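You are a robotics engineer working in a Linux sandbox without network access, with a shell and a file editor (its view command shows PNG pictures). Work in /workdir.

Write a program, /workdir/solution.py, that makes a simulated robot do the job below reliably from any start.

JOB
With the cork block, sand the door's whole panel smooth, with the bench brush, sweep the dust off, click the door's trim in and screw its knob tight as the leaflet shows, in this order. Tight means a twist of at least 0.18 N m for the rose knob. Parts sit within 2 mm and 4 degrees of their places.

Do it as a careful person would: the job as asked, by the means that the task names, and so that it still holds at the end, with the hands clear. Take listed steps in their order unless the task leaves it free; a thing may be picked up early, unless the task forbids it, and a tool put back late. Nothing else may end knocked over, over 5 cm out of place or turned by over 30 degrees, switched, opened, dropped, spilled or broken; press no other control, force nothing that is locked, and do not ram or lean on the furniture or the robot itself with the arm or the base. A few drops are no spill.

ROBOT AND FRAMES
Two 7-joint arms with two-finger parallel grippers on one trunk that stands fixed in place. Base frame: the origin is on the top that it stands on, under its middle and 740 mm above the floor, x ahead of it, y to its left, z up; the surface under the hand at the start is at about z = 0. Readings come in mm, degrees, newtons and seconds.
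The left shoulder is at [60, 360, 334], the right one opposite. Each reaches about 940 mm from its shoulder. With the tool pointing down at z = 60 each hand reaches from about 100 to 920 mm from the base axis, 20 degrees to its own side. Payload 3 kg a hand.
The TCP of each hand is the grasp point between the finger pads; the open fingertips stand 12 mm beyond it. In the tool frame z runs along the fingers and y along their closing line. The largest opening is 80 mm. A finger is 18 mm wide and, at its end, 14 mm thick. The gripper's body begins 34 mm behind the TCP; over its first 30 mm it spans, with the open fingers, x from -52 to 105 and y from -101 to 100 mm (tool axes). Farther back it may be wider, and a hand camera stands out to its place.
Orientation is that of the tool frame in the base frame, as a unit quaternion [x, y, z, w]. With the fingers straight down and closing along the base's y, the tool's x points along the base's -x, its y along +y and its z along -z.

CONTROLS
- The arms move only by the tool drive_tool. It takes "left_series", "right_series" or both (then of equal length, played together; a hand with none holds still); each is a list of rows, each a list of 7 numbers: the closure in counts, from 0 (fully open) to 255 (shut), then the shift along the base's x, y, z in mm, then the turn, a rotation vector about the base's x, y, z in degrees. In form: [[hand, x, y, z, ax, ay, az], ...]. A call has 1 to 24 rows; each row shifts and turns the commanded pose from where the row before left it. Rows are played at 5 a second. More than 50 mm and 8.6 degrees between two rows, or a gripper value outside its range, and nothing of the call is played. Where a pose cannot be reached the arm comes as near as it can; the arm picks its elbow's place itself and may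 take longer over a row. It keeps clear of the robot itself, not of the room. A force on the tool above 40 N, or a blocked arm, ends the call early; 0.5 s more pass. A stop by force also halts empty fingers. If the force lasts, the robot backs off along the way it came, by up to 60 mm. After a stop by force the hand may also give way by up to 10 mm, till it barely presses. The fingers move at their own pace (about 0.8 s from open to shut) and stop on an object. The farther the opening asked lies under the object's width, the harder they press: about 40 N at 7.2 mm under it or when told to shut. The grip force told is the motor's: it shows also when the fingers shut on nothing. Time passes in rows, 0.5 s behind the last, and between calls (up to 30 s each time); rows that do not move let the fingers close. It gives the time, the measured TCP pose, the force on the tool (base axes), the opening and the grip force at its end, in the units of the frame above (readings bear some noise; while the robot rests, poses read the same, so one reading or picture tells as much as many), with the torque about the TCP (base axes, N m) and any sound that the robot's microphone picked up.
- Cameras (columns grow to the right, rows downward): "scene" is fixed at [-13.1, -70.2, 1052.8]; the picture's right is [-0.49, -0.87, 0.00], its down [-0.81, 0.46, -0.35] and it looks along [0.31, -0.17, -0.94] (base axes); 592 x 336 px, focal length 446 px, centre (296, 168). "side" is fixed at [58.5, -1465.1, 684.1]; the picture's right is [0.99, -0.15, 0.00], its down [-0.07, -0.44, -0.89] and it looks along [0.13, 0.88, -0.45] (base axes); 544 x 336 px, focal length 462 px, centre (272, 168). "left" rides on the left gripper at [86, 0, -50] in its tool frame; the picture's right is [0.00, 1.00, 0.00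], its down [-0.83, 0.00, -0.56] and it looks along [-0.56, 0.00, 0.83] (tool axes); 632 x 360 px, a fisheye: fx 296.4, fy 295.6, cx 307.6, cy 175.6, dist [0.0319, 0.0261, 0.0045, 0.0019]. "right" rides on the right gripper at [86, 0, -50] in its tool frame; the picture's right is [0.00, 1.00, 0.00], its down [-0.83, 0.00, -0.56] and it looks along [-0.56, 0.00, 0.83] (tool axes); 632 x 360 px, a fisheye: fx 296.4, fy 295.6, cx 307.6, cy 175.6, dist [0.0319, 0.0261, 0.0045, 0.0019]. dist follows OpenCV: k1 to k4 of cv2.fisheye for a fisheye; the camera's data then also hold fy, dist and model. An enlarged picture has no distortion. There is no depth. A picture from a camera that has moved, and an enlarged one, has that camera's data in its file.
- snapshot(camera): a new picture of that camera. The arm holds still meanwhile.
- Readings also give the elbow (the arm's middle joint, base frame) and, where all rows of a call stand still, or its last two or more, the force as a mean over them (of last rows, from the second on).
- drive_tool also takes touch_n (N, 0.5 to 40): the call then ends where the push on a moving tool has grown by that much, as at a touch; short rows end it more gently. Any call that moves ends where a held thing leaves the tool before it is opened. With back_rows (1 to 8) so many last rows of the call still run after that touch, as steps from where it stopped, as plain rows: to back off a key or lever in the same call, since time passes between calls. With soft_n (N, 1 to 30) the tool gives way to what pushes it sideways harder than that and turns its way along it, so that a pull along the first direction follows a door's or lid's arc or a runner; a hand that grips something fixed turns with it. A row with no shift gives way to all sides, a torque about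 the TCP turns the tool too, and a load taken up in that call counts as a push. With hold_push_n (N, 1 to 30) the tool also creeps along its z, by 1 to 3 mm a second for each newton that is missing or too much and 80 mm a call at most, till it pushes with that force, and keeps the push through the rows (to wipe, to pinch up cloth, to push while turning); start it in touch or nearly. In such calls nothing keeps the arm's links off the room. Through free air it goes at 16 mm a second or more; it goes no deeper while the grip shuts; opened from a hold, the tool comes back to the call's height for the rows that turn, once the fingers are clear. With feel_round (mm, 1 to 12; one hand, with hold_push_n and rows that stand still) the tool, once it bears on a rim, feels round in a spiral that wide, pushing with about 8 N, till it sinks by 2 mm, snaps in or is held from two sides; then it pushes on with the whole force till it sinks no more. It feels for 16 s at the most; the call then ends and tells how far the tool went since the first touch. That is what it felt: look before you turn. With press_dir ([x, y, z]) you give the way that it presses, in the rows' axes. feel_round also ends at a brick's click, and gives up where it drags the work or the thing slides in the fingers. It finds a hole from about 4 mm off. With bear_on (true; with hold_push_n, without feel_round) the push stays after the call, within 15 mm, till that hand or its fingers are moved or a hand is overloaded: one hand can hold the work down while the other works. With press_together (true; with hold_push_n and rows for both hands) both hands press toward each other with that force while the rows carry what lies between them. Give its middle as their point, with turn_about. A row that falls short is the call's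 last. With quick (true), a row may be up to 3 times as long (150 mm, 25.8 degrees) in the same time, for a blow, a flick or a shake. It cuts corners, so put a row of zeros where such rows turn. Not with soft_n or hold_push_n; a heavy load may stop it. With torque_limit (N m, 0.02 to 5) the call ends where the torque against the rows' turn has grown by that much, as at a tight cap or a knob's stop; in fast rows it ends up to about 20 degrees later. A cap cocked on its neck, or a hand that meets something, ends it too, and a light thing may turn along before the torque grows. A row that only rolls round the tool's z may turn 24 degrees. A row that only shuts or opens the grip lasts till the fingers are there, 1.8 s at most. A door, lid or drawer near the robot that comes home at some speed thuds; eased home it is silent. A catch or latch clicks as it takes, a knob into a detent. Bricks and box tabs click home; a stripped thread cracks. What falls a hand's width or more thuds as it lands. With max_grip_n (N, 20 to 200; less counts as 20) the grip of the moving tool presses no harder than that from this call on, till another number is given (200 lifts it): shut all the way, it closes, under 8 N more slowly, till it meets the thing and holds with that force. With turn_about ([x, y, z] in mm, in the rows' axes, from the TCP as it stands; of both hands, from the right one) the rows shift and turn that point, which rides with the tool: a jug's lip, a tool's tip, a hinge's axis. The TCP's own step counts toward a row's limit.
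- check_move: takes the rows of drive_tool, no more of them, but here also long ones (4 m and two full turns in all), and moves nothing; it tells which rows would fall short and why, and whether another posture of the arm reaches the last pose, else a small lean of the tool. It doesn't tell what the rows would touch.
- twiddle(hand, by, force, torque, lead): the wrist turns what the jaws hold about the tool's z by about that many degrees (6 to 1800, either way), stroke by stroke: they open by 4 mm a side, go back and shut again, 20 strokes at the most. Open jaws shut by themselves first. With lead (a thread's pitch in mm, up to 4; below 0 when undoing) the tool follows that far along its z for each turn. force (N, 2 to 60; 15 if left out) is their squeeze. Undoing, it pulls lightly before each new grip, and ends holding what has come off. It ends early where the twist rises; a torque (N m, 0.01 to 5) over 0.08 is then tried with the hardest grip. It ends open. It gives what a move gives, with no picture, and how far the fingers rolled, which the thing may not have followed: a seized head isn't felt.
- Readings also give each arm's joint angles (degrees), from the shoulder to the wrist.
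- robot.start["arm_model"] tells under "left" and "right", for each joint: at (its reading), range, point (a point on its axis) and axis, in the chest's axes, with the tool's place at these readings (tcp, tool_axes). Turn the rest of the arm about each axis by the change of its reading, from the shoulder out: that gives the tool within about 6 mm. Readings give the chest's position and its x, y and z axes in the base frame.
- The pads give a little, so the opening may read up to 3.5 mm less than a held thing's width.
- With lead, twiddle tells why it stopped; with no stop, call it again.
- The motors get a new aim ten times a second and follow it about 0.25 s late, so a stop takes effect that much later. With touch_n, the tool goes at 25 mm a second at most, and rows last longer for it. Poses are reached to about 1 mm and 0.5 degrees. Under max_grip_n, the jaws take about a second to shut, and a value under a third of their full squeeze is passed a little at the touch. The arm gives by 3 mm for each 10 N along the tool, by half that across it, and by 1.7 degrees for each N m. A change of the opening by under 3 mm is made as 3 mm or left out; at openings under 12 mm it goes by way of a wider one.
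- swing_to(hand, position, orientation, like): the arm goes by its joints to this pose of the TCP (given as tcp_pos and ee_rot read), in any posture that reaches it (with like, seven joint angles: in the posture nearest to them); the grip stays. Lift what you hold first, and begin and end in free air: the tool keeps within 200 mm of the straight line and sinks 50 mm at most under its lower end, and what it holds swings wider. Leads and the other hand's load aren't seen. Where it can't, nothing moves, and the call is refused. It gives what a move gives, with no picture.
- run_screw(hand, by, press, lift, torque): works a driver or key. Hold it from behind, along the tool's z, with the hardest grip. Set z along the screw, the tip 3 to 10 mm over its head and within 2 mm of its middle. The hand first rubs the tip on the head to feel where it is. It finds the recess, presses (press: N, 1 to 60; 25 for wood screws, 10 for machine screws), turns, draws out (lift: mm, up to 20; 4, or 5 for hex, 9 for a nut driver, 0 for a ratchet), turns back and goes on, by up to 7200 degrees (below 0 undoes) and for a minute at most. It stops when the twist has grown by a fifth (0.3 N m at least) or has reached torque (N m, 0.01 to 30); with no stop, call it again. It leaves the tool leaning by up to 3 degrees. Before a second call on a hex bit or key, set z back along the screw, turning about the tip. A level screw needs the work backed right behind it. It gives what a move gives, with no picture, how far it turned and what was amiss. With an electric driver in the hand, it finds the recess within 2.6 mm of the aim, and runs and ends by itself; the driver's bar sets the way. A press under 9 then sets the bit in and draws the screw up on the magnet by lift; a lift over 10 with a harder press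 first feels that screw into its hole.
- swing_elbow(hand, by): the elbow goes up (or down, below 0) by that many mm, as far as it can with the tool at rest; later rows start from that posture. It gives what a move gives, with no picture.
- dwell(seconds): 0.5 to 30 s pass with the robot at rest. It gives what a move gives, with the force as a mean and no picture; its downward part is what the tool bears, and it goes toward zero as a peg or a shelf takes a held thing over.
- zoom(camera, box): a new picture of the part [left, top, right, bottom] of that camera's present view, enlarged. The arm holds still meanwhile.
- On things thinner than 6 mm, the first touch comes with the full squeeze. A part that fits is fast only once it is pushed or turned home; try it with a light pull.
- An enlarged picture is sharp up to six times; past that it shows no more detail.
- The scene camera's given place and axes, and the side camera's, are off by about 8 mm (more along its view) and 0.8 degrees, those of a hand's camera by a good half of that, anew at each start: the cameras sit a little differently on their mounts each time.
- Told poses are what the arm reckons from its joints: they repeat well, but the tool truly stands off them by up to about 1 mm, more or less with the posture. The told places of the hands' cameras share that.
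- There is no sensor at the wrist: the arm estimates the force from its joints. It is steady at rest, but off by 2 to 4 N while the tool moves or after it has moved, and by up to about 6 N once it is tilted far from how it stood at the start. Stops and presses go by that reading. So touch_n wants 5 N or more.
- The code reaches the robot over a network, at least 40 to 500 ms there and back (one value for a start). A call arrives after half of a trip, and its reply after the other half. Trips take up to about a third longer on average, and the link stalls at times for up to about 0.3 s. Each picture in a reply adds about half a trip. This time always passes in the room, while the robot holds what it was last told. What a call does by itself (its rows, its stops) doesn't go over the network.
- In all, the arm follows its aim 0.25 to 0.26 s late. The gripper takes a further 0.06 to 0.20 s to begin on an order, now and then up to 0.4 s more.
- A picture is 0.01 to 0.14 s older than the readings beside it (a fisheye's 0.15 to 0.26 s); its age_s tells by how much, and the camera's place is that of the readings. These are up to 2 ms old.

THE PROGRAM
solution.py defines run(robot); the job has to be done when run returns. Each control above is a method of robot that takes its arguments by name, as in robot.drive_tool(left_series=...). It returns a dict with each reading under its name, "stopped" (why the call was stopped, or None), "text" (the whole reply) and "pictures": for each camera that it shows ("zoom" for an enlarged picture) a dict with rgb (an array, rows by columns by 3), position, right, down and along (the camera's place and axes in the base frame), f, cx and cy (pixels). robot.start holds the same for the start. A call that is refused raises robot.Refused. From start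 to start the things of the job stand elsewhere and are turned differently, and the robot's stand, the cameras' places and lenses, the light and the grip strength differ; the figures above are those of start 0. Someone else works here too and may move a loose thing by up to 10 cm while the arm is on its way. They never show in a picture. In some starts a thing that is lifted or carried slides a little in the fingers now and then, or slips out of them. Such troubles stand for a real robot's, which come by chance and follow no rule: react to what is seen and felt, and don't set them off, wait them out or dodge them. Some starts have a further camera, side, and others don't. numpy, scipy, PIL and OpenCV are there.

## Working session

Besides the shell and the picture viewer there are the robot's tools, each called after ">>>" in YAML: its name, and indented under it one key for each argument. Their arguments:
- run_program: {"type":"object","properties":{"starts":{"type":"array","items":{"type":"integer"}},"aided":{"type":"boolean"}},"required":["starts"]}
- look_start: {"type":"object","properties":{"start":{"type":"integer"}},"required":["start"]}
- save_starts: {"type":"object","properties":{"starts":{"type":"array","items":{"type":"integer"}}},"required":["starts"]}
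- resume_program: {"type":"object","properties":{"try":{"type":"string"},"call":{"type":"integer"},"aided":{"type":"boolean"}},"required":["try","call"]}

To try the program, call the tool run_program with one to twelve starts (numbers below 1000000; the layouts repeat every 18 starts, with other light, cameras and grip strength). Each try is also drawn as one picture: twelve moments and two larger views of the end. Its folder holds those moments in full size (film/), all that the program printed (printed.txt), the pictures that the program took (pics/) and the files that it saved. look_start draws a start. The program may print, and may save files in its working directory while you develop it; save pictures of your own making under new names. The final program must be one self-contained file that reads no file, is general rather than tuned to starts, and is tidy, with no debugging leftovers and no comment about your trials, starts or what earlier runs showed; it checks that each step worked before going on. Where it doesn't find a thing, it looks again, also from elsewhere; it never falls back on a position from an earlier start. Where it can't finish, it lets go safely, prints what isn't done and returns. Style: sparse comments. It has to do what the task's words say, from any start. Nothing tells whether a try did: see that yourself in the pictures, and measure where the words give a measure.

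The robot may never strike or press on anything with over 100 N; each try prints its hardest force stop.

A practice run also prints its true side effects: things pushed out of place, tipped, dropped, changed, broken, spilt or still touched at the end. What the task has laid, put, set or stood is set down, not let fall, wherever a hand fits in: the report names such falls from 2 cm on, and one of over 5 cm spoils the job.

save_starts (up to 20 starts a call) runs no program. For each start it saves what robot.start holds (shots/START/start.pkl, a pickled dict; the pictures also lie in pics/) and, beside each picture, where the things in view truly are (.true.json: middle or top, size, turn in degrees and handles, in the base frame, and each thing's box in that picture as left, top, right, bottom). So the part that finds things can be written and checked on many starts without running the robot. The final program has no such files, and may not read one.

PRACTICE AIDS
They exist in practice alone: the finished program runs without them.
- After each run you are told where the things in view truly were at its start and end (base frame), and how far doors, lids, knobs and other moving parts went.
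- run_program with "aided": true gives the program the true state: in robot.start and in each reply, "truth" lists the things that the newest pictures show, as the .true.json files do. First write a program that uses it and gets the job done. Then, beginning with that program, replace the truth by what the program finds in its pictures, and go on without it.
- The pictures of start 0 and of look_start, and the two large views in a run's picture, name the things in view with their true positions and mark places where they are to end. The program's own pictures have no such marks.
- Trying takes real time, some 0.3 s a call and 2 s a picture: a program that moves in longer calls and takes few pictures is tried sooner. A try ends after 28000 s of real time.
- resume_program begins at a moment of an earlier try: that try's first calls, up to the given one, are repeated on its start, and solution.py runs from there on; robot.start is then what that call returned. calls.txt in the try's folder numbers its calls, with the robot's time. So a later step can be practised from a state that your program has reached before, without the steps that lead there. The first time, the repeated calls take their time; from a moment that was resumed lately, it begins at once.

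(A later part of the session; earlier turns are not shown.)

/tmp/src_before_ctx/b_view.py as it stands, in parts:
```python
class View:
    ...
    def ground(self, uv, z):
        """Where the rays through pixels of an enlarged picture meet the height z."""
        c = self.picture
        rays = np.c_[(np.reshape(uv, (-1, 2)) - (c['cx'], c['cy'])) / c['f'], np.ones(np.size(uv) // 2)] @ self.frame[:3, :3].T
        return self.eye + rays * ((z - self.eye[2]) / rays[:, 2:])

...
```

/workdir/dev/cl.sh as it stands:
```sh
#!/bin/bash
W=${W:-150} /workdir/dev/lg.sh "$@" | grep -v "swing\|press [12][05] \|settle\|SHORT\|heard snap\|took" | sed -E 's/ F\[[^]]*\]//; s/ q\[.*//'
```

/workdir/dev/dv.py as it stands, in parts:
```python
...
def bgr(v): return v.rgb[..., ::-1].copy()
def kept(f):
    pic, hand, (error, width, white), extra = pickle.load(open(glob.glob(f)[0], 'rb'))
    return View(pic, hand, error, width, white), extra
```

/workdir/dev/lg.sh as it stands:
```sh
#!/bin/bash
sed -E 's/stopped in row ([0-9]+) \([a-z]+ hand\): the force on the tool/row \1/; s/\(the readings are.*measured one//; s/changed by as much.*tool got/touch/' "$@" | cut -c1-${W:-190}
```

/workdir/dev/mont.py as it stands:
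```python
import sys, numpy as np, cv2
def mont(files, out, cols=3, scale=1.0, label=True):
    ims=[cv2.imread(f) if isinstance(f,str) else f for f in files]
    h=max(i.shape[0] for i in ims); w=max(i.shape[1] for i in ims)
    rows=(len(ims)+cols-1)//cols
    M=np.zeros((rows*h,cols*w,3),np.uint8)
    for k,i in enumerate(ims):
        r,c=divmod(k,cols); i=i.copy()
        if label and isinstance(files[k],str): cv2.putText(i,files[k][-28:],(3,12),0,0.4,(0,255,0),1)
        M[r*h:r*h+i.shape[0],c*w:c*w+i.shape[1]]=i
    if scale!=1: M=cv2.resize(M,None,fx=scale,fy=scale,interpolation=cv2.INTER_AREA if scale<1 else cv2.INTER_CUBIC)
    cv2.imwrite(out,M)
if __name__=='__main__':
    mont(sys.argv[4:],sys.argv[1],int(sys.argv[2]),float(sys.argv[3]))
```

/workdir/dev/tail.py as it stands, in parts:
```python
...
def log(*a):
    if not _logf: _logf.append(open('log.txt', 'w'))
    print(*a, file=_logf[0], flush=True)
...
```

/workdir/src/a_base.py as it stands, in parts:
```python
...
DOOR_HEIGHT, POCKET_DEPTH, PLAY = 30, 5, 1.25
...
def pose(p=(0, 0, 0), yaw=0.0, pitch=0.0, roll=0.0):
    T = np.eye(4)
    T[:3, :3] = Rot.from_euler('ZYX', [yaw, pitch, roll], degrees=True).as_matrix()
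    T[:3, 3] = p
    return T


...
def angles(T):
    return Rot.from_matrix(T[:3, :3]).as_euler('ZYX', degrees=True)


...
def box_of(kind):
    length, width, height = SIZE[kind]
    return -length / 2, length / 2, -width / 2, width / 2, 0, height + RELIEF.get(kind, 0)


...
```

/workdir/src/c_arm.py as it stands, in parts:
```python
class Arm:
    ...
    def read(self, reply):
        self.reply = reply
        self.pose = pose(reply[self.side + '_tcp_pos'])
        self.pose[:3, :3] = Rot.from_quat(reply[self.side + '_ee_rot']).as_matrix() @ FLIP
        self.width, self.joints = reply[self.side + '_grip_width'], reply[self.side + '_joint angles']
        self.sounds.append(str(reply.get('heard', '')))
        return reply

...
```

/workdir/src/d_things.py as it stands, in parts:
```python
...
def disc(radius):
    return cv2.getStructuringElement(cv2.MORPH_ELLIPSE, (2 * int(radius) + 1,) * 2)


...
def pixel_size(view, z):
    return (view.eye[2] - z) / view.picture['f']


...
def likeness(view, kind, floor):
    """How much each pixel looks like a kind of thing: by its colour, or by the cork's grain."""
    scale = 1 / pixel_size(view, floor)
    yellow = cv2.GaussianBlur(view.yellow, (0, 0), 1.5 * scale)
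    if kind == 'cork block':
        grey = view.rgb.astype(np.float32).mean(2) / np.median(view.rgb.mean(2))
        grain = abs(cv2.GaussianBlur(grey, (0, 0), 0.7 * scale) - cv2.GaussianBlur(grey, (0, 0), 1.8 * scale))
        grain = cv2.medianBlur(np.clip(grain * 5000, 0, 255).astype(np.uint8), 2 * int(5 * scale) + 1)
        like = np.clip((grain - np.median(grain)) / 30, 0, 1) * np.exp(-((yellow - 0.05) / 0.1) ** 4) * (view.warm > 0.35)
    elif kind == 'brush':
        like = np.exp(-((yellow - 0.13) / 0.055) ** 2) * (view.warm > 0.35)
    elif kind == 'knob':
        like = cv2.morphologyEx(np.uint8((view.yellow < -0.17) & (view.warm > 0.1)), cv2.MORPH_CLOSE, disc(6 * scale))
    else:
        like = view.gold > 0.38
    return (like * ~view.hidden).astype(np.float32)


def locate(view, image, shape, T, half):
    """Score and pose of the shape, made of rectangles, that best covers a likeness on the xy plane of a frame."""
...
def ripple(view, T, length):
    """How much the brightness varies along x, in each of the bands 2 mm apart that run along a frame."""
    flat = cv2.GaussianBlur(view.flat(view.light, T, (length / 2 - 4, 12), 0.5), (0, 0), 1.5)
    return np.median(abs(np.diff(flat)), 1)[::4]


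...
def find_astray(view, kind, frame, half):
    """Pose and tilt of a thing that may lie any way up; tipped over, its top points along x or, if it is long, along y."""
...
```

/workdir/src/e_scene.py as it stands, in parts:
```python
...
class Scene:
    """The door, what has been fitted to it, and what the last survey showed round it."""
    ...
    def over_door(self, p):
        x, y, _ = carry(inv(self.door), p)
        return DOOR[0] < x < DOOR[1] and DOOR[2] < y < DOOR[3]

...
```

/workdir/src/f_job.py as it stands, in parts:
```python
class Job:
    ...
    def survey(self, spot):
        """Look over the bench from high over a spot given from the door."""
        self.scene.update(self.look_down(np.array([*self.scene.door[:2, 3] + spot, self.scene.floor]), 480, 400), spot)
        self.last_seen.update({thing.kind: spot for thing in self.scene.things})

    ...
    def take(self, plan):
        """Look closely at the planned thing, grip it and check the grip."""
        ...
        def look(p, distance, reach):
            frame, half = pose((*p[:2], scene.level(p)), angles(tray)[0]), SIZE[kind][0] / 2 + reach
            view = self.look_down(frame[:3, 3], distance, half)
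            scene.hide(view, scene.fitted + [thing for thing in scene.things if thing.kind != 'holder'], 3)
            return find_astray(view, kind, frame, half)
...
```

```bash
cd /workdir && for s in 6 13 1; do echo "##### $s"; dev/cl.sh runs/042_start$s/log.txt | grep -v "STOP\|note" | head -90; done
```

```text
##### 6
== call 0 t0 g
door [ 334.93 -284.18   29.98] [ 0.04 -0.01 -0.11] [ 0.96 -0.32 -8.21 -0.37 -0.08  0.12] [ 5.85 -0.48  6.89 -0.04  0.27 -0.16]
RESULT True
== call 34 t54 sand
plan cork block right cost 5 at [ 279. -562.   -0.] 10 grip [ 0.  0. 27.] [ 0. 10.] 64 to [ 335. -284.] 0
#### dropped cork block 1 r t94 p[ 293.1 -483.    81.4] a[8.1 9.8 0.3] w77.6
TROUBLE Failed('scripted drop') r t94 p[ 293.1 -483.    81.4] a[8.1 9.8 0.3] w77.6
== call 56 t96 retrieve cork block
     score 0.50 [ 297. -558.]
     score 0.60 [ 298. -566.]
     score 0.65 [ 297. -567.]
     score 0.66 [ 299. -569.]
  seek cork block [ 299.  -569.3   -0. ] -170 tilt 90
     truth ([297.0, -565.0, 27.0], 10.0, 92)
  picked up [-20.   0.  35.] [180.  28.] dz -0.0 r t127 p[ 318.6 -566.    59. ] a[10.1 28.1  0. ] w39.8
  lowered 0.7 r t136 p[ 360.7 -303.8   65.5] a[-89.8  28.2   0.2] w39.8
     score 0.51 [ 359. -281.]
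     score 0.70 [ 360. -282.]
     score 0.56 [ 361. -282.]
     score 0.71 [ 360. -282.]
  seek cork block [ 359.9 -282.2   30. ] 90 tilt 90
     truth ([361.0, -282.0, 57.0], -90.0, 92)
  picked up [35.  0. 32.] [0. 0.] dz 0.2 r t172 p[ 359.2 -246.7   87.4] a[89.7 -0.5 -0.2] w39.8
  lowered 0.3 l t211 p[ 358.7 -247.6   56.3] a[-90.3   0.    0. ] w52.3
     score 0.95 [ 359. -283.]
     score 0.72 [ 360. -283.]
     score 0.82 [ 358. -283.]
     score 0.61 [ 353. -283.]
  seek cork block [ 357.9 -283.1   30. ] 89 tilt 0
     truth ([358.0, -283.0, 50.0], 89.0, 0)
== call 121 t235 sand
plan cork block right cost 11 at [ 359. -284.   30.] -90 grip [ 0.  0. 27.] [ 0. 10.] 72 to [ 335. -284.] 0
TROUBLE Failed('the cork block is no longer where it was seen') r t247 p[ 358.1 -284.1  167.1] a[-89.7  10.1   0. ] w79.6
== call 129 t249 retrieve cork block
     score 0.95 [ 359. -283.]
     score 0.72 [ 357. -283.]
     score 0.82 [ 359. -283.]
     score 0.61 [ 353. -282.]
  seek cork block [ 359.  -283.1   30. ] 90 tilt 0
     truth ([358.0, -283.0, 50.0], 89.0, 0)
== call 136 t260 sand
plan cork block right cost 11 at [ 359. -284.   30.] -90 grip [ 0.  0. 27.] [ 0. 10.] 72 to [ 335. -284.] 0
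TROUBLE Failed('the cork block is no longer where it was seen') r t272 p[ 358.6 -284.4  168. ] a[-89.7  10.    0.1] w79.6
== call 144 t274 retrieve cork block
     score 0.95 [ 358. -283.]
     score 0.73 [ 357. -283.]
     score 0.78 [ 358. -283.]
     score 0.57 [ 352. -283.]
  seek cork block [ 358.5 -283.4   30. ] 90 tilt 0
     truth ([358.0, -283.0, 50.0], 89.0, 0)
== call 151 t284 sand
plan cork block right cost 11 at [ 359. -284.   30.] -90 grip [ 0.  0. 27.] [ 0. 10.] 72 to [ 335. -284.] 0
TROUBLE Failed('the cork block is no longer where it was seen') r t296 p[ 358.4 -283.1  167.5] a[-90.   10.2  -0.2] w79.6
RESULT False
== call 159 t298 <lambda>
##### 13
== call 0 t0 g
door [ 334.73 -283.91   30.  ] [-0.03  0.05 -0.04] [-0.4  -2.02  5.64  0.29  0.08 -0.19] [-3.3  -1.03  3.9  -0.17  0.43 -0.44]
RESULT True
== call 34 t50 sand
plan cork block right cost 2 at [ 238. -591.   -0.] -4 grip [ 0.  0. 28.] [ 0. 20.] 72 to [ 335. -284.] -0
#### dropped cork block 0 r t85 p[ 257.8 -536.8   82.6] a[-5.1 19.9 -0.1] w77.4
TROUBLE Failed('scripted drop') r t85 p[ 257.8 -536.8   82.6] a[-5.1 19.9 -0.1] w77.4
== call 54 t88 retrieve cork block
     score 0.81 [ 243. -590.]
     score 0.58 [ 242. -598.]
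     score 0.83 [ 243. -591.]
     score 0.61 [ 242. -599.]
  seek cork block [ 242.7 -591.2   -0. ] 174 tilt 0
     truth ([243.0, -590.0, 20.0], -5.0, 0)
  picked up [ 0.  0. 34.] [180.  20.] dz -0.6 r t111 p[ 242.8 -591.3   58.2] a[-5.9 20.3  0.2] w51.9
  lowered 0.1 r t119 p[ 334.2 -284.4   63.9] a[ 0.  19.8  0.1] w51.9
     score 0.93 [ 335. -284.]
     score 0.73 [ 335. -282.]
     score 0.84 [ 335. -284.]
     score 0.64 [ 335. -279.]
  seek cork block [ 334.7 -283.9   30. ] -0 tilt 0
     truth ([334.0, -284.0, 50.0], 1.0, 0)
== call 80 t130 sand
plan cork block right cost 1 at [ 335. -285.   30.] 0 grip [ 0.  0. 28.] [ 0. 20.] 72 to [ 335. -284.] -0
TROUBLE Failed('the cork block is no longer where it was seen') r t139 p[ 335.4 -284.4  168.7] a[ 0.  20.   0.2] w78.0
== call 88 t142 retrieve cork block
     score 0.94 [ 334. -284.]
     score 0.73 [ 334. -287.]
     score 0.86 [ 334. -283.]
     score 0.66 [ 334. -279.]
  seek cork block [ 334.3 -283.4   30. ] -0 tilt 0
     truth ([334.0, -284.0, 50.0], 1.0, 0)
== call 95 t149 sand
plan cork block right cost 1 at [ 335. -285.   30.] 0 grip [ 0.  0. 28.] [ 0. 20.] 72 to [ 335. -284.] -0
TROUBLE Failed('the cork block is no longer where it was seen') r t159 p[ 334.8 -284.1  168.6] a[-0.  19.8 -0.1] w78.0
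== call 103 t161 retrieve cork block
     score 0.94 [ 334. -285.]
     score 0.73 [ 334. -286.]
     score 0.86 [ 335. -283.]
     score 0.66 [ 334. -279.]
  seek cork block [ 334.7 -283.1   30. ] -0 tilt 0
     truth ([334.0, -284.0, 50.0], 1.0, 0)
== call 110 t169 sand
plan cork block right cost 1 at [ 334. -285.   30.] 0 grip [ 0.  0. 28.] [ 0. 20.] 72 to [ 335. -284.] -0
TROUBLE Failed('the cork block is no longer where it was seen') r t178 p[ 334.6 -285.6  168.5] a[-0.4 19.9 -0.2] w78.0
RESULT False
== call 118 t180 <lambda>
##### 1
== call 0 t0 g
door [ 334.97 -283.84   29.99] [0.06 0.02 0.03] [ 0.64  2.18 -1.84  0.11 -0.3   0.56] [-1.73 -5.83  1.96 -0.02  0.16  0.05]
RESULT True
== call 34 t54 sand
plan cork block right cost 8 at [ 337. -559.   -0.] 4 grip [ 0.  0. 28.] [ 0. 20.] 64 to [ 335. -284.] 0
#### dropped cork block 3 r t90 p[ 336.2 -422.    84.3] a[ 3.  20.1 -0. ] w77.2
TROUBLE Failed('scripted drop') r t90 p[ 336.2 -422.    84.3] a[ 3.  20.1 -0. ] w77.2
== call 54 t93 retrieve cork block
     score 0.83 [ 334. -435.]
     score 0.69 [ 335. -440.]
     score 0.84 [ 335. -434.]
     score 0.69 [ 335. -439.]
  seek cork block [ 334.8 -433.9   29.9] 6 tilt 0
     truth ([334.0, -435.0, 50.0], 6.0, 0)
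  picked up [ 0.  0. 34.] [ 0. 20.] dz 0.1 r t117 p[ 334.6 -433.9   88.9] a[ 5.8 20.2 -0.3] w52.0
  lowered 0.1 r t124 p[ 335.6 -284.1   64.6] a[-0.4 20.  -0.1] w52.0
     score 0.95 [ 335. -284.]
     score 0.72 [ 335. -286.]
     score 0.87 [ 336. -283.]
     score 0.65 [ 336. -279.]
  seek cork block [ 336.  -282.8   30. ] 0 tilt 0
     truth ([335.0, -284.0, 50.0], 0.0, 0)
== call 80 t135 sand
plan cork block right cost 1 at [ 336. -284.   30.] 0 grip [ 0.  0. 28.] [ 0. 20.] 72 to [ 335. -284.] 0
  lowered -0.1 r t162 p[ 335.3 -283.9   57.4] a[ 0.  19.9  0.1] w52.2
    press 12  r t164 p[ 335.4 -283.9   57.3] a[ 0.  19.9  0.1] w52.2
  lowered 0.0 r t210 p[ 338.  -562.3   27.5] a[ 3.  20.1  0.1] w52.2
  panel [ 0.  20.7]
RESULT True
== call 119 t218 sweep
plan brush right cost 2 at [ 312. -657.   -0.] -3 grip [ 0.  0. 41.] [ 0. 20.] 54 to [ 335. -284.] 0
#### dropped brush 0 r t243 p[ 312.9 -600.2   98.6] a[-3.4 19.6 -0.2] w60.6
TROUBLE Failed('scripted drop') r t243 p[ 312.9 -600.2   98.6] a[-3.4 19.6 -0.2] w60.6
== call 135 t245 retrieve brush
     score 0.80 [ 309. -655.]
     score 0.60 [ 309. -654.]
     score 0.81 [ 310. -655.]
     score 0.59 [ 310. -654.]
  seek brush [ 310.4 -654.6   -0. ] 177 tilt 0
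     truth ([310.0, -653.0, 25.0], -3.0, 0)
  picked up [-20.   0.  28.] [180.  20.] dz 0.4 r t271 p[ 330.  -656.    53.9] a[-3.1 20.3 -0.2] w35.4
  lowered 0.1 r t279 p[ 355.  -284.3   58.8] a[ 0.2 20.3  0. ] w35.4
     score 0.73 [ 334. -287.]
     score 0.56 [ 334. -282.]
     score 0.74 [ 334. -287.]
     score 0.58 [ 334. -282.]
  seek brush [ 334.  -286.9   30. ] 177 tilt 0
     truth ([334.0, -284.0, 55.0], 0.0, 0)
== call 162 t291 sweep
plan brush right cost 1 at [ 333. -285.   30.] 0 grip [ 0.  0. 41.] [ 0. 20.] 54 to [ 335. -284.] 0
  lowered 0.1 r t317 p[ 334.8 -283.9   71.6] a[ 0.1 19.9  0. ] w35.6
    press 7  r t319 p[ 334.9 -283.9   71.5] a[ 0.3 19.9  0.2] w35.6
  lowered -0.3 r t343 p[ 309.7 -656.4   41.2] a[-3.1 19.9  0. ] w35.6
  panel [ 0.  30.5]
RESULT True
== call 189 t352 (('plate', 0, -163, 0),)
plan plate right cost 4 at [ 487. -629.   -0.] -2 grip [ 0.  0. 18.] [-90.  20.] 80 to [ 335. -447.] 0
#### dropped plate 2 r t381 p[ 415.3 -543.8   73.5] a[-89.8  20.    0.1] w80.0
TROUBLE Failed('scripted drop') r t381 p[ 415.3 -543.8   73.5] a[-89.8  20.    0.1] w80.0
== call 208 t383 retrieve plate
     score 0.49 [ 399. -603.]
     score 0.44 [ 399. -600.]
  seek plate [ 398.8 -600.5   -0. ] 116 tilt 0
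     truth ([399.0, -600.0, 14.0], 87.0, 90)
  picked up [-8.  0. 18.] [180.  28.] dz 10.2 r t414 p[ 402.7 -607.4   53.8] a[-64.   28.1   0. ] w10.4
  lowered -0.1 r t425 p[ 360.5 -275.3   58.4] a[90.2 28.   0. ] w10.4
     score 0.51 [ 361. -281.]
     score 0.46 [ 360. -282.]
  seek plate [ 360.4 -281.9   30. ] 78 tilt 0
     truth ([360.0, -282.0, 44.0], -8.0, 90)
== call 240 t440 (('plate', 0, -163, 0),)
TROUBLE Failed('no plate was seen that can be taken') r t489 p[ 506.4 -544.1  390.3] a[-0.  34.1 -0.1] w80.0
== call 267 t492 retrieve plate
     score 0.23 [ 363. -569.]
     score 0.27 [ 361. -565.]
     score 0.50 [411. -78.]
     score 0.51 [453. -21.]
  seek plate [452.6 -21.1  -0. ] 5 tilt 0
     truth ([360.0, -282.0, 44.0], -8.0, 90)
TROUBLE Failed('the fingers did not close on the plate') r t530 p[452.3 -21.4  33. ] a[95.3 20.  -0.1] w0.0
== call 293 t532 retrieve plate
     score 0.52 [411. -79.]
     score 0.47 [410. -79.]
  seek plate [410.3 -78.8  -0. ] 6 tilt 0
     truth ([360.0, -282.0, 44.0], -8.0, 90)
TROUBLE Failed('the fingers did not close on the plate') r t563 p[409.2 -70.7  32.9] a[95.9 27.8 -0.1] w0.0
RESULT False
== call 313 t566 <lambda>
```

```bash
cd /workdir && for s in 0 5 11; do echo "##### $s"; dev/cl.sh runs/042_start$s/log.txt | grep -v "STOP\|note\|score" | sed -n '/set_knob/,$p' | head -70; done; ls runs/042_start13/*.pkl | tr '\n' ' '; cat dev/dv.py; cat /tmp/z.py
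```

```text
##### 0
== call 312 t545 set_knob
plan knob right cost 1 at [ 410. -560.    8.] 0 grip [ 0.  0. 43.] [-30.  20.] 49 to [ 335. -447.] 0
#### dropped knob 0 r t571 p[ 378.9 -514.4  107.6] a[-29.8  20.1  -0.1] w54.7
TROUBLE Failed('scripted drop') r t571 p[ 378.9 -514.4  107.6] a[-29.8  20.1  -0.1] w54.7
== call 329 t574 retrieve knob
  seek knob [ 337.3 -522.5   -0. ] -20 tilt 68
     truth ([337.0, -519.0, 22.0], -87.0, 137)
TROUBLE Failed('the fingers did not close on the knob') r t600 p[ 337.2 -523.2   54.6] a[-19.9  20.1   0.3] w0.0
== call 350 t603 retrieve knob
  seek knob [ 335.5 -522.3   -0. ] -16 tilt 68
     truth ([335.0, -519.0, 22.0], -90.0, 136)
TROUBLE Failed('the fingers did not close on the knob') r t629 p[ 335.7 -522.3   56. ] a[-15.9  19.8  -0.1] w0.0
== call 371 t632 retrieve knob
  seek knob [ 333.6 -528.7   -0. ] -92 tilt 90
     truth ([335.0, -520.0, 22.0], -90.0, 136)
  picked up [ 0.  0. 14.] [0. 0.] dz -0.1 r t656 p[ 333.8 -528.2   39.1] a[-91.9  -0.2  -0.1] w30.0
  lowered 0.1 r t667 p[ 359.4 -284.3   44. ] a[90.   0.1  0.2] w30.0
  seek knob [ 359.4 -283.1   30. ] 80 tilt 137
     truth ([358.0, -294.0, 52.0], 92.0, 136)
  picked up [ 0.  0. 16.] [ 0. 43.] dz -0.5 r t699 p[ 359.5 -283.    71.5] a[79.6 43.1 -0.3] w29.5
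  lowered 2.3 r t706 p[ 360.  -281.7   49.3] a[ 80.3 -26.3  -0.2] w29.5
  seek knob [ 360.6 -277.9   30. ] 80 tilt 68
     truth ([358.0, -291.0, 42.0], -123.0, 68)
  picked up [ 0.  0. 16.] [ 0. 43.] dz -0.9 r t738 p[ 360.5 -278.3   70.1] a[79.9 43.   0. ] w29.8
  lowered 12.8 r t742 p[ 359.5 -283.8   56.9] a[80.  21.1 -0. ] w29.8
    sink True 10.9 r t757 p[ 336.1 -445.6   62.7] a[ 60.1 -25.   -0.1] w29.8
RESULT True
== call 437 t760 <lambda>
##### 5
== call 281 t527 set_knob
plan knob right cost 1 at [ 459. -580.    8.] 0 grip [ 0.  0. 43.] [-30.  20.] 49 to [ 335. -447.] 0
#### dropped knob 1 r t555 p[ 401.6 -519.1  103.3] a[-30.   19.9  -0.1] w54.8
TROUBLE Failed('scripted drop') r t555 p[ 401.6 -519.1  103.3] a[-30.   19.9  -0.1] w54.8
== call 298 t557 retrieve knob
  seek knob [ 294.5 -516.7   -0. ] 76 tilt 68
     truth ([291.0, -531.0, 12.0], 130.0, 67)
TROUBLE Failed('the fingers did not close on the knob') r t590 p[ 294.6 -516.9   37.8] a[-104.2   27.8   -0.3] w0.0
== call 319 t593 retrieve knob
  seek knob [ 247.6 -594.8   -0. ] -116 tilt 68
     truth ([253.0, -584.0, 12.0], -17.0, 67)
TROUBLE Failed('the fingers did not close on the knob') r t627 p[ 247.2 -594.3   57. ] a[-116.1   28.     0.4] w0.0
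== call 340 t630 retrieve knob
  seek knob [ 247.9 -594.6   -0. ] -116 tilt 68
     truth ([253.0, -584.0, 12.0], -17.0, 67)
TROUBLE Failed('the fingers did not close on the knob') r t662 p[ 247.4 -594.9   57.2] a[-116.4   28.1   -0. ] w0.0
RESULT False
== call 361 t665 <lambda>
##### 11
== call 334 t695 set_knob
plan knob right cost 1 at [ 401. -581.    8.] 0 grip [ 0.  0. 43.] [-30.  20.] 49 to [ 335. -447.] 0
#### dropped knob 3 r t727 p[ 339.5 -455.3  107.1] a[-30.1  19.7  -0. ] w54.6
TROUBLE Failed('scripted drop') r t727 p[ 339.5 -455.3  107.1] a[-30.1  19.7  -0. ] w54.6
== call 351 t730 retrieve knob
  seek knob [ 363.8 -605.2   -0. ] -104 tilt 68
     truth ([365.0, -596.0, 14.0], 163.0, 81)
TROUBLE Failed('the fingers did not close on the knob') r t766 p[ 363.6 -606.3   44.4] a[-104.    10.     0.1] w0.0
== call 371 t770 retrieve knob
  seek knob [ 363.8 -607.8   -0. ] -104 tilt 68
     truth ([365.0, -599.0, 15.0], 167.0, 90)
TROUBLE Failed('the fingers did not close on the knob') r t812 p[ 364.3 -609.6   44.2] a[-104.     9.8    0.2] w0.0
== call 394 t816 retrieve knob
  seek knob [ 364.3 -608.1   -0. ] -104 tilt 68
     truth ([365.0, -599.0, 15.0], 167.0, 90)
TROUBLE Failed('the fingers did not close on the knob') r t856 p[ 365.9 -609.4   44.2] a[-104.     9.6    0.2] w0.0
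RESULT False
== call 416 t860 <lambda>
runs/042_start13/001_calibrate.pkl runs/042_start13/002_calibrate.pkl runs/042_start13/003_calibrate.pkl runs/042_start13/004_calibrate.pkl runs/042_start13/005_calibrate.pkl runs/042_start13/006_calibrate.pkl runs/042_start13/007_calibrate.pkl runs/042_start13/008_calibrate.pkl runs/042_start13/009_calibrate.pkl runs/042_start13/010_calibrate.pkl runs/042_start13/011_survey.pkl runs/042_start13/012_take.pkl runs/042_start13/013_look.pkl runs/042_start13/014_look.pkl runs/042_start13/015_look.pkl runs/042_start13/016_look.pkl runs/042_start13/017_survey.pkl runs/042_start13/018_take.pkl runs/042_start13/019_look.pkl runs/042_start13/020_look.pkl runs/042_start13/021_survey.pkl runs/042_start13/022_take.pkl runs/042_start13/023_look.pkl runs/042_start13/024_look.pkl runs/042_start13/025_survey.pkl runs/042_start13/026_take.pkl runs/042_start13/state_000.pkl runs/042_start13/state_034.pkl runs/042_start13/state_054.pkl runs/042_start13/state_080.pkl runs/042_start13/state_088.pkl runs/042_start13/state_095.pkl runs/042_start13/state_103.pkl runs/042_start13/state_110.pkl runs/042_start13/state_118.pkl import sys, glob, pickle, json
import numpy as np, cv2
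sys.path.insert(0, '/workdir/dev')
from mont import mont
exec(''.join(open(f).read() for f in sorted(glob.glob('/workdir/src/[a-y]_*.py'))))
np.set_printoptions(precision=2, suppress=True, linewidth=170)
RUNS = ['runs/017_start0', 'runs/017_start7'] + ['runs/018_start%d' % i for i in (2, 4, 8, 9, 12, 13, 16, 5)]
def cal(run): return pickle.load(open(run + '/cal.pkl', 'rb'))
def load(run, name):
    pic, hand = pickle.load(open(f'{run}/{name}.pkl', 'rb')); c = cal(run)
    e = c[3] if name[0] == 'l' else c[2]
    p, h = pickle.load(open(f"{run}/{'l' if name[0] == 'l' else 'r'}c1.pkl", 'rb'))
    v = View(p, h, e, 80, 0); w = np.median(v.flat(v.logs, c[0] @ pose((0, 134, 0)), (80, 4), 1), (0, 1))
    return View(pic, hand, e, 80, w - w[1])
def truth(n):
    seen = {}
    for f in glob.glob(f'/workdir/shots/{n % 18}/pics/*.true.json'):
        d = json.load(open(f)); d = d if isinstance(d, list) else d.get('things', d)
        for t in d: seen[(t['name'], tuple(t['centre']))] = t
    return list(seen.values())
def bgr(v): return v.rgb[..., ::-1].copy()
def kept(f):
    pic, hand, (error, width, white), extra = pickle.load(open(glob.glob(f)[0], 'rb'))
    return View(pic, hand, error, width, white), extra
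exec(open('/workdir/dev/dv.py').read())
fs=sorted(sum([glob.glob(g) for g in sys.argv[3:]],[]))
mont([bgr(kept(f)[0]) for f in fs],'dev/m1.png',int(sys.argv[1]),float(sys.argv[2])); print([f[-22:-4] for f in fs])
```

```bash
cd /workdir && for s in 0 5 11; do ls runs/042_start$s/*look.pkl | tail -12 | xargs -n1 basename | tr '\n' ' '; echo; done; cat /tmp/k6.py
```

```text
040_look.pkl 041_look.pkl 048_look.pkl 049_look.pkl 050_look.pkl 051_look.pkl 052_look.pkl 053_look.pkl 054_look.pkl 055_look.pkl 056_look.pkl 057_look.pkl 
024_look.pkl 025_look.pkl 031_look.pkl 032_look.pkl 033_look.pkl 034_look.pkl 041_look.pkl 042_look.pkl 043_look.pkl 044_look.pkl 045_look.pkl 046_look.pkl 
035_look.pkl 036_look.pkl 040_look.pkl 041_look.pkl 042_look.pkl 043_look.pkl 050_look.pkl 051_look.pkl 052_look.pkl 053_look.pkl 054_look.pkl 055_look.pkl 
exec(open('/workdir/dev/dv.py').read())
import re
for run in sorted(glob.glob('runs/041_start*'))+['runs/039_start26','runs/037_start13']:
    txt=open(run+'/log.txt').read()
    # pair each look picture with the kind being sought
    kinds=[]; cur=None; n=0
    ev=re.findall(r'retrieve (.*)|(score) .*|seek (?:.*) \[(.*?)\] .*\n(?:\s+truth \((.*)\))?',txt)
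    fs=sorted(glob.glob(run+'/*look.pkl')); k=0; seen=set()
    if 'start26' in run: ev=[('knob','','','')]+[('','score','','')]*4
    for r,s,p,t in ev:
        if r: cur=r
        if s and k<len(fs):
            f=fs[k]; k+=1
            if cur=='plate' or 'rose' in cur or 'strip' in cur: continue
            n=sum(1 for q in seen if q[0]==cur)
            if n>=(6 if cur!='knob' else 4) : continue
            seen.add((cur,f))
            v,ex=kept(f); c=v.ground(np.array(v.rgb.shape[1::-1])/2,0)[0]; sc=Scene(ex[2],[]); lvl=30 if sc.over_door(c) else 0
            c=v.ground(np.array(v.rgb.shape[1::-1])/2,lvl)[0]; far=v.eye[2]>400
            o=find_astray(v,cur,pose(c,90),SIZE[cur][0]/2+(220 if far else 45))
            print(f[9:-9],cur[:5],'far' if far else 'near',o and '%s %.0f t%d'%(o[0][:2,3].round(),angles(o[0])[0],o[1]),end=' | ')
        if t: print('TRUTH',t)
    print()
```

```bash
cd /workdir && python3 /tmp/z.py 4 0.5 runs/042_start0/049_look.pkl runs/042_start0/053_look.pkl runs/042_start0/055_look.pkl runs/042_start0/057_look.pkl runs/042_start5/042_look.pkl runs/042_start5/044_look.pkl runs/042_start11/051_look.pkl runs/042_start11/053_look.pkl
```

```text
['42_start0/049_look', '42_start0/053_look', '42_start0/055_look', '42_start0/057_look', '2_start11/051_look', '2_start11/053_look', '42_start5/042_look', '42_start5/044_look']
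```

View /workdir/dev/m1.png

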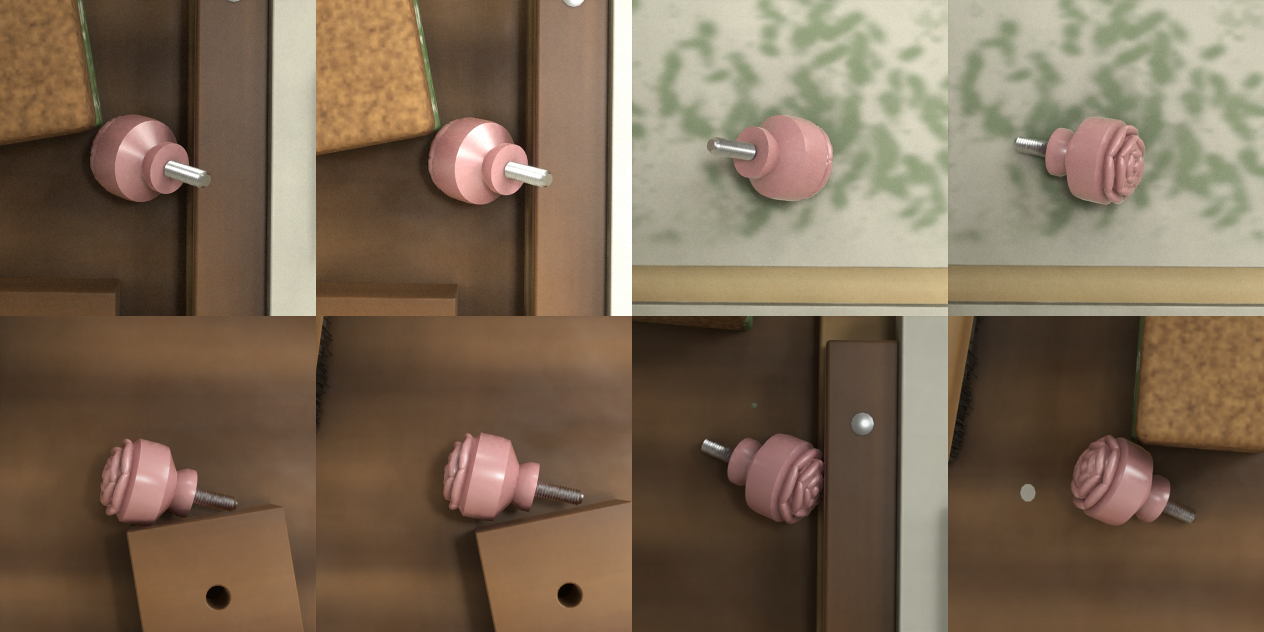

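```bash
cd /workdir && ls runs/042_start1/*.pkl | grep -v "state\|calib" | xargs -n1 basename | tr '\n' ' '; cat > /tmp/c1.py <<'E'
exec(open('/workdir/dev/dv.py').read())
ims=[]
def g(a): return cv2.cvtColor(np.uint8(np.clip(a,0,1)*255),cv2.COLOR_GRAY2BGR)
for f,k,l in (('runs/042_start13/018_take.pkl','cork block',30),('runs/042_start6/0*_take.pkl','cork block',30),('runs/042_start0/049_look.pkl','knob',14)):
    v,ex=kept(sorted(glob.glob(f))[-1]); ims+=[bgr(v),g(likeness(v,k,l))]
fs=sorted(glob.glob('runs/042_start1/*look.pkl'))
for f in (fs[9],fs[11]): ims.append(bgr(kept(f)[0]))
mont(ims,'dev/m1.png',4,0.5)
E
python3 /tmp/c1.py
```

```text
011_survey.pkl 012_take.pkl 013_look.pkl 014_look.pkl 015_look.pkl 016_look.pkl 017_survey.pkl 018_take.pkl 019_inspect_panel.pkl 020_survey.pkl 021_take.pkl 022_look.pkl 023_look.pkl 024_look.pkl 025_look.pkl 026_survey.pkl 027_take.pkl 028_inspect_panel.pkl 029_survey.pkl 030_take.pkl 031_look.pkl 032_look.pkl 033_look.pkl 034_look.pkl 035_survey.pkl 036_survey.pkl 037_survey.pkl 038_survey.pkl 039_survey.pkl 040_survey.pkl 041_survey.pkl 042_look.pkl 043_look.pkl 044_look.pkl 045_look.pkl 046_look.pkl 047_look.pkl 
```

View /workdir/dev/m1.png

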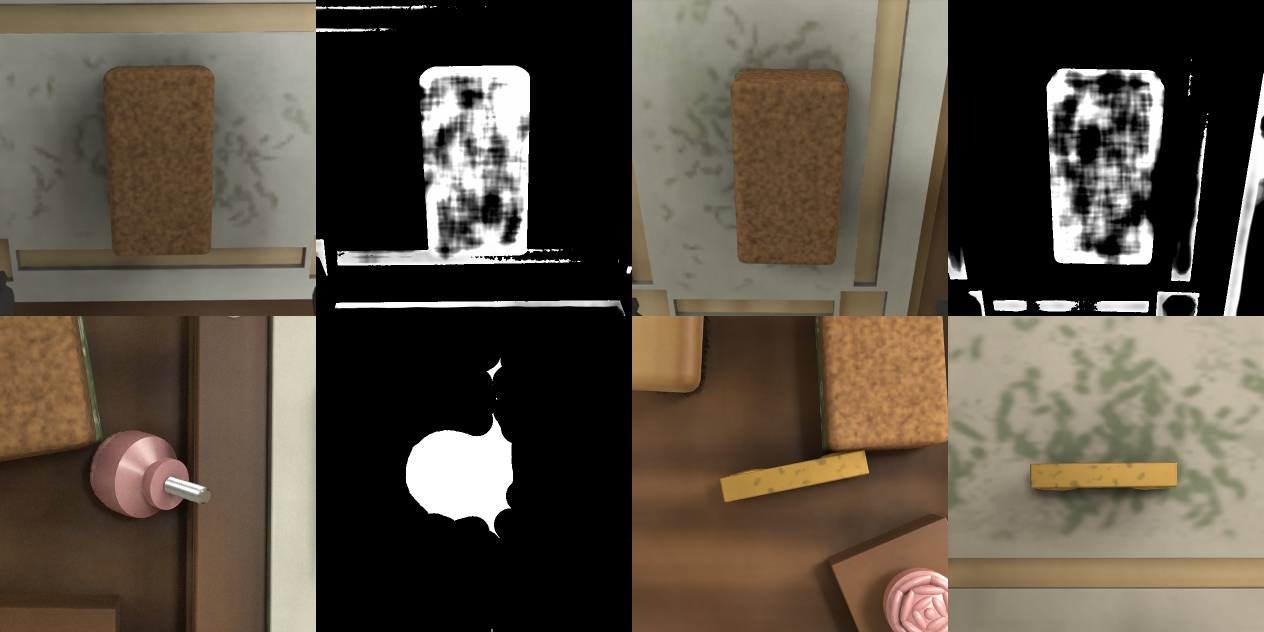

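```bash
cd /workdir && cat > /tmp/c2.py <<'E'
exec(open('/workdir/dev/dv.py').read())
old=likeness
def new(view, kind, floor):
    scale = 1 / pixel_size(view, floor)
    yellow = cv2.GaussianBlur(view.yellow, (0, 0), 1.5 * scale)
    brown = view.warm > 0.35
    grey = view.rgb.astype(np.float32).mean(2); grey/=np.median(grey[brown])
    grain = abs(cv2.GaussianBlur(grey, (0, 0), 0.7 * scale) - cv2.GaussianBlur(grey, (0, 0), 1.8 * scale))
    grain = cv2.medianBlur(np.clip(grain * 5000, 0, 255).astype(np.uint8), 2 * int(5 * scale) + 1)
    like = np.clip((grain - np.percentile(grain,P)) / 30, 0, 1) * np.exp(-((yellow - 0.05) / 0.1) ** 4) * brown
    return (like * ~view.hidden).astype(np.float32)
import re
for run in sorted(glob.glob('runs/04[02]_start*'))+sorted(glob.glob('runs/039*')):
    txt=open(run+'/log.txt').read()
    plans=re.findall(r'^plan (.*?) (?:left|right) cost \d+ at \[(.*?)\]',txt,re.M)
    for (k,p),f in zip(plans,sorted(glob.glob(run+'/*take.pkl'))):
        if k!='cork block': continue
        p=np.array(p.split(),float); sv=[g for g in sorted(glob.glob(run+'/*survey.pkl')) if g<f][-1]
        out=f[5:-9]
        for g,half in ((sv,400),(f,100)):
            v,ex=kept(g); c=p if half==100 else v.eye
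            for fn,P in ((old,0),(new,50),(new,25)):
                s,T=locate(v,fn(v,k,p[2]),[box_of(k)[:4]],pose((*c[:2],p[2]+37)),half); out+=' %.2f(%.0f,%.0f)'%(s,*(T[:2,3]-p[:2]))
            out+=' |'
        print(out)
E
python3 /tmp/c2.py; cat > /tmp/c3.py <<'E'
exec(open('/workdir/dev/dv.py').read())
for f in ['runs/042_start0/049_look.pkl','runs/042_start0/053_look.pkl','runs/042_start0/055_look.pkl','runs/042_start5/042_look.pkl','runs/042_start11/051_look.pkl']:
    v,ex=kept(f); m=(v.yellow<-0.17)&(v.warm>0.1); o=cv2.morphologyEx(np.uint8(m),cv2.MORPH_OPEN,disc(8))>0
    print(f,v.rgb.shape,pixel_size(v,14),'knob light',np.percentile(v.light[o],[1,10,50]),'rest',(m&~o).sum(),np.percentile(v.light[m&~o],[10,50,90]),'yellow',np.percentile(v.yellow[o],[10,50,90]),np.percentile(v.yellow[m&~o],[10,50,90]), 'median',np.median(v.light))
E
python3 /tmp/c3.py
```

```text
040_start28/012 0.68(-0,-0) 0.67(-0,-0) 0.59(-1,1) | 0.75(5,-1) 0.75(5,-1) 0.61(-3,-2) |
040_start29/012 0.70(0,0) 0.69(-0,-1) 0.62(-1,-1) | 0.74(2,1) 0.74(2,1) 0.65(-2,0) |
040_start30/012 0.71(0,-0) 0.69(0,-1) 0.63(-0,-1) | 0.76(2,-0) 0.76(2,-0) 0.69(1,-1) |
040_start31/012 0.69(-0,-0) 0.68(-0,-0) 0.60(-2,2) | 0.72(4,-0) 0.72(4,-0) 0.65(2,-1) |
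040_start32/012 0.68(-0,-0) 0.68(-0,-0) 0.61(-0,-1) | 0.77(4,-0) 0.77(4,-0) 0.68(4,-1) |
040_start33/012 0.74(0,0) 0.73(-0,1) 0.65(-1,1) | 0.73(-2,1) 0.73(-2,1) 0.60(-5,2) |
040_start34/012 0.73(0,0) 0.72(0,0) 0.63(1,1) | 0.76(-5,-0) 0.76(-5,-0) 0.66(-8,-0) |
040_start36/012 0.70(0,-0) 0.68(-1,-1) 0.60(1,-0) | 0.76(0,-2) 0.76(0,-2) 0.64(-2,-4) |
042_start0/012 0.75(-0,0) 0.74(-0,0) 0.66(1,1) | 0.75(0,-1) 0.75(0,-1) 0.63(-1,-2) |
042_start0/018 0.94(-0,0) 0.94(-0,0) 0.94(-0,0) | 0.62(0,1) 0.72(0,1) 0.86(0,1) |
042_start1/012 0.75(-0,0) 0.74(-0,0) 0.65(1,0) | 0.77(0,-3) 0.77(0,-3) 0.60(-0,-4) |
042_start1/018 0.94(-0,-0) 0.94(-0,-0) 0.94(-0,-0) | 0.60(-2,0) 0.69(-1,0) 0.85(-1,0) |
042_start11/012 0.72(-0,-0) 0.71(-0,-0) 0.64(-1,-1) | 0.74(2,1) 0.75(2,1) 0.62(-1,0) |
042_start11/014 0.72(0,0) 0.71(0,0) 0.63(0,-1) | 0.76(2,1) 0.76(2,1) 0.68(1,1) |
042_start11/020 0.94(0,-0) 0.94(0,-0) 0.94(0,-0) | 0.64(-0,1) 0.73(-0,1) 0.86(-0,1) |
042_start13/012 0.67(-0,-0) 0.67(-1,0) 0.61(-1,0) | 0.71(4,-0) 0.71(4,-0) 0.63(2,-1) |
042_start13/018 0.94(0,0) 0.94(0,0) 0.94(0,0) | 0.55(-1,1) 0.66(-1,1) 0.86(0,1) |
042_start13/022 0.94(-0,0) 0.94(-0,0) 0.94(-0,0) | 0.51(5,1) 0.63(-1,1) 0.86(-1,1) |
042_start13/026 0.94(0,-0) 0.94(0,-0) 0.94(0,-0) | 0.52(1,1) 0.64(1,1) 0.86(1,0) |
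042_start5/012 0.71(0,-0) 0.70(0,-0) 0.64(-1,0) | 0.76(4,-1) 0.76(4,-1) 0.65(1,-1) |
042_start5/018 0.94(0,-0) 0.94(0,-0) 0.94(0,-0) | 0.69(1,-0) 0.78(1,-0) 0.89(1,-0) |
042_start6/012 0.74(0,-0) 0.73(-1,-0) 0.67(-1,0) | 0.71(-4,-2) 0.71(-4,-2) 0.60(-7,-4) |
042_start6/020 0.96(-0,0) 0.96(-0,0) 0.96(-0,0) | 0.46(-1,0) 0.58(-1,0) 0.90(-1,1) |
042_start6/024 0.96(0,0) 0.96(0,0) 0.96(0,0) | 0.46(-1,0) 0.58(-1,0) 0.89(-1,1) |
042_start6/028 0.97(-0,0) 0.97(-0,0) 0.97(-0,0) | 0.46(-1,0) 0.58(-1,0) 0.90(-1,1) |
039_start23/012 0.67(-0,0) 0.67(-0,0) 0.59(-0,0) | 0.76(2,-0) 0.76(2,-0) 0.65(-0,-1) |
039_start24/012 0.73(-0,0) 0.72(-0,0) 0.65(-2,1) | 0.76(0,-1) 0.76(0,-1) 0.60(-3,-2) |
039_start25/012 0.72(-0,0) 0.71(-0,0) 0.63(-2,0) | 0.78(3,1) 0.78(3,1) 0.70(2,1) |
039_start26/012 0.73(-0,0) 0.71(-0,0) 0.67(-0,0) | 0.80(0,-2) 0.80(0,-2) 0.70(-1,-3) |
runs/042_start0/049_look.pkl (632, 632, 3) 0.1840722934310244 knob light [3.77 4.32 4.64] rest 789 [2.85 3.9  4.69] yellow [-0.4  -0.35 -0.29] [-0.32 -0.22 -0.18] median 4.431631
runs/042_start0/053_look.pkl (632, 632, 3) 0.1838327973834246 knob light [4.07 4.63 4.92] rest 772 [3.89 4.23 5.33] yellow [-0.39 -0.34 -0.3 ] [-0.32 -0.22 -0.18] median 4.634797
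runs/042_start0/055_look.pkl (632, 632, 3) 0.2054075598008904 knob light [4.59 4.74 4.93] rest 386 [4.69 5.09 5.24] yellow [-0.38 -0.35 -0.29] [-0.33 -0.27 -0.18] median 5.1645575
runs/042_start5/042_look.pkl (632, 632, 3) 0.18479369479059699 knob light [3.43 4.09 4.57] rest 516 [3.61 3.78 3.97] yellow [-0.43 -0.38 -0.32] [-0.3  -0.23 -0.18] median 4.1077514
runs/042_start11/051_look.pkl (632, 632, 3) 0.1839821514703792 knob light [3.44 4.33 4.84] rest 1477 [2.34 3.95 4.77] yellow [-0.41 -0.34 -0.29] [-0.3  -0.22 -0.18] median 4.399137
```

```bash
cd /workdir && cp -r src /tmp/src_042 && python3 - <<'E'
p='src/d_things.py'
s=open(p).read()
a=s.index("    if kind == 'cork block':\n        grey"); b=s.index("    else:\n        like = view.gold > 0.38")
s=s[:a]+'''    brown = view.warm > 0.35
    if kind == 'cork block':
        grey = view.rgb.astype(np.float32).mean(2)
        grey /= np.median(grey[brown])
        grain = abs(cv2.GaussianBlur(grey, (0, 0), 0.7 * scale) - cv2.GaussianBlur(grey, (0, 0), 1.8 * scale))
        grain = cv2.medianBlur(np.clip(grain * 5000, 0, 255).astype(np.uint8), 2 * int(5 * scale) + 1)
        background = np.percentile(grain, 50 if floor < DOOR_HEIGHT / 2 else 25)
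        like = np.clip((grain - background) / 30, 0, 1) * np.exp(-((yellow - 0.05) / 0.1) ** 4) * brown
    elif kind == 'brush':
        like = np.exp(-((yellow - 0.13) / 0.055) ** 2) * brown
    elif kind == 'knob':
        pink = cv2.medianBlur(np.uint8((view.yellow < -0.17) & (view.warm > 0.1)), 2 * int(scale) + 1)
        like = cv2.morphologyEx(pink, cv2.MORPH_CLOSE, disc(6 * scale))
'''+s[b:]
open(p,'w').write(s)
E
cat > /tmp/c4.py <<'E'
exec(open('/workdir/dev/dv.py').read())
for f in ['runs/042_start0/0%d_look.pkl'%i for i in range(48,58)]+['runs/042_start5/0%d_look.pkl'%i for i in range(41,47)]+['runs/042_start11/0%d_look.pkl'%i for i in range(50,56)]:
    v,ex=kept(f); c=v.ground(np.array(v.rgb.shape[1::-1])/2,0)[0]; sc=Scene(ex[2],[]); lvl=30 if sc.over_door(c) else 0
    c=v.ground(np.array(v.rgb.shape[1::-1])/2,lvl)[0]; far=v.eye[2]>400
    o=find_astray(v,'knob',pose(c,90),15+(220 if far else 45))
    print(f[9:-9],'far' if far else 'near',o and '%s %.0f t%d'%(o[0][:2,3].round(),angles(o[0])[0],o[1]),end=' | ' if far else '\n')
ims=[]
for s,i in ((0,41),(5,34),(11,43),(1,32),(1,34)):
    f='runs/042_start%d/0%d_look.pkl'%(s,i); v,ex=kept(f); c=v.ground(np.array(v.rgb.shape[1::-1])/2,0)[0]; sc=Scene(ex[2],[]); lvl=30 if sc.over_door(c) else 0
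    c=v.ground(np.array(v.rgb.shape[1::-1])/2,lvl)[0]
    im=np.float32(np.where(v.hidden,0.4,likeness(v,'plate',lvl)))
    fits=[locate(v,im,[sh],pose(c+(0,0,14),90),78) for sh in ((-33,33,-14,14),(-33,33,-5.5,5.5))]
    T=max(fits,key=lambda q:q[0])[1]
    flat=v.flat(v.gold,T,(28,9),0.25)
    print(f,[round(q[0],2) for q in fits],T[:2,3],angles(T)[0],'ripple',(ripple(v,T,66)*1000).round(),[np.polyfit(np.arange(flat.shape[1]),h.sum(0),1,full=True)[1] for h in np.array_split(flat>0.38,2)])
    ims.append(bgr(v))
mont(ims,'dev/m1.png',3,0.6)
E
python3 /tmp/c4.py; for s in 0 5 11; do grep -A1 "seek plate" runs/042_start$s/log.txt; done
```

```text
start0/048 far [ 334. -519.] 92 t90 | start0/049 near [ 334. -528.] -100 t137
start0/050 far [ 333. -530.] -100 t68 | start0/051 near [ 334. -528.] -92 t137
start0/052 far [ 333. -529.] -108 t137 | start0/053 near [ 333. -528.] -92 t137
start0/054 far [ 359. -283.] 80 t137 | start0/055 near [ 359. -283.] 80 t137
start0/056 far [ 360. -278.] 80 t68 | start0/057 near [ 361. -278.] 80 t68
start5/041 far [ 293. -518.] 72 t68 | start5/042 near [ 295. -518.] 72 t68
start5/043 far [ 247. -596.] -112 t68 | start5/044 near [ 247. -596.] -116 t68
start5/045 far [ 247. -596.] -112 t68 | start5/046 near [ 247. -596.] -116 t68
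start11/050 far [ 360. -603.] -104 t68 | start11/051 near [ 364. -605.] -104 t68
start11/052 far [ 362. -614.] -100 t68 | start11/053 near [ 363. -610.] -104 t68
start11/054 far [ 362. -612.] -104 t68 | start11/055 near [ 363. -610.] -104 t68
runs/042_start0/041_look.pkl [0.95, 0.7] [ 359.19 -282.8 ] 89.99999999999999 ripple [10.  4.  7.  7. 14. 15. 19. 15. 13.  5.  5.  4.  3.] [array([5120.77]), array([1455.39])]
runs/042_start5/034_look.pkl [0.95, 0.68] [ 359.76 -284.24] 89.99999999999999 ripple [ 7.  4.  6.  7. 15. 14. 19. 17. 11.  6.  9.  3.  3.] [array([4588.2]), array([948.2])]
runs/042_start11/043_look.pkl [0.96, 0.7] [ 361.75 -285.63] 89.99999999999999 ripple [ 9.  5.  8.  7. 16. 15. 21. 13. 17.  6.  8.  5.  2.] [array([3977.12]), array([2087.39])]
runs/042_start1/032_look.pkl [0.47, 0.93] [ 399.18 -601.91] 102.0 ripple [ 2.  2.  4.  4.  4.  2.  2.  4.  3. 12.  8.  7.  7.] [array([46.09]), array([1065.1])]
runs/042_start1/034_look.pkl [0.46, 0.94] [ 360.88 -280.79] -90.0 ripple [ 6.  6.  8.  5.  3.  2.  3.  2.  2. 10. 11. 12. 11.] [array([52.1]), array([708.54])]
  seek plate [ 344.4 -633.3   -0. ] 8 tilt 0
     truth ([344.0, -634.0, 6.0], -82.0, 0)
--
  seek plate [ 359.7 -283.6   30. ] 90 tilt 0
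     truth ([360.0, -284.0, 36.0], 0.0, 0)
--
  seek plate [ 335.3 -446.1   30.1] -180 tilt 0
     truth ([335.0, -447.0, 31.0], -90.0, 0)
--
  seek plate [ 359.7 -282.6   30. ] 90 tilt 0
     truth ([360.0, -284.0, 36.0], 0.0, 0)
  seek plate [ 342.9 -504.7   24. ] 12 tilt 0
     truth ([343.0, -505.0, 30.0], -79.0, 0)
--
  seek plate [ 360.5 -283.8   30. ] 90 tilt 0
     truth ([361.0, -284.0, 36.0], -1.0, 0)
  seek plate [ 460.1 -540.4   -0. ] 53 tilt 0
     truth ([460.0, -540.0, 6.0], -38.0, 0)
--
  seek plate [ 360.4 -283.3   30. ] 90 tilt 0
     truth ([360.0, -283.0, 36.0], 0.0, 0)
--
  seek plate [ 335.6 -447.6   30.4] 0 tilt 0
     truth ([335.0, -447.0, 31.0], -90.0, 0)
--
  seek plate [ 362.4 -285.3   30. ] 90 tilt 0
     truth ([362.0, -285.0, 36.0], 0.0, 0)
```

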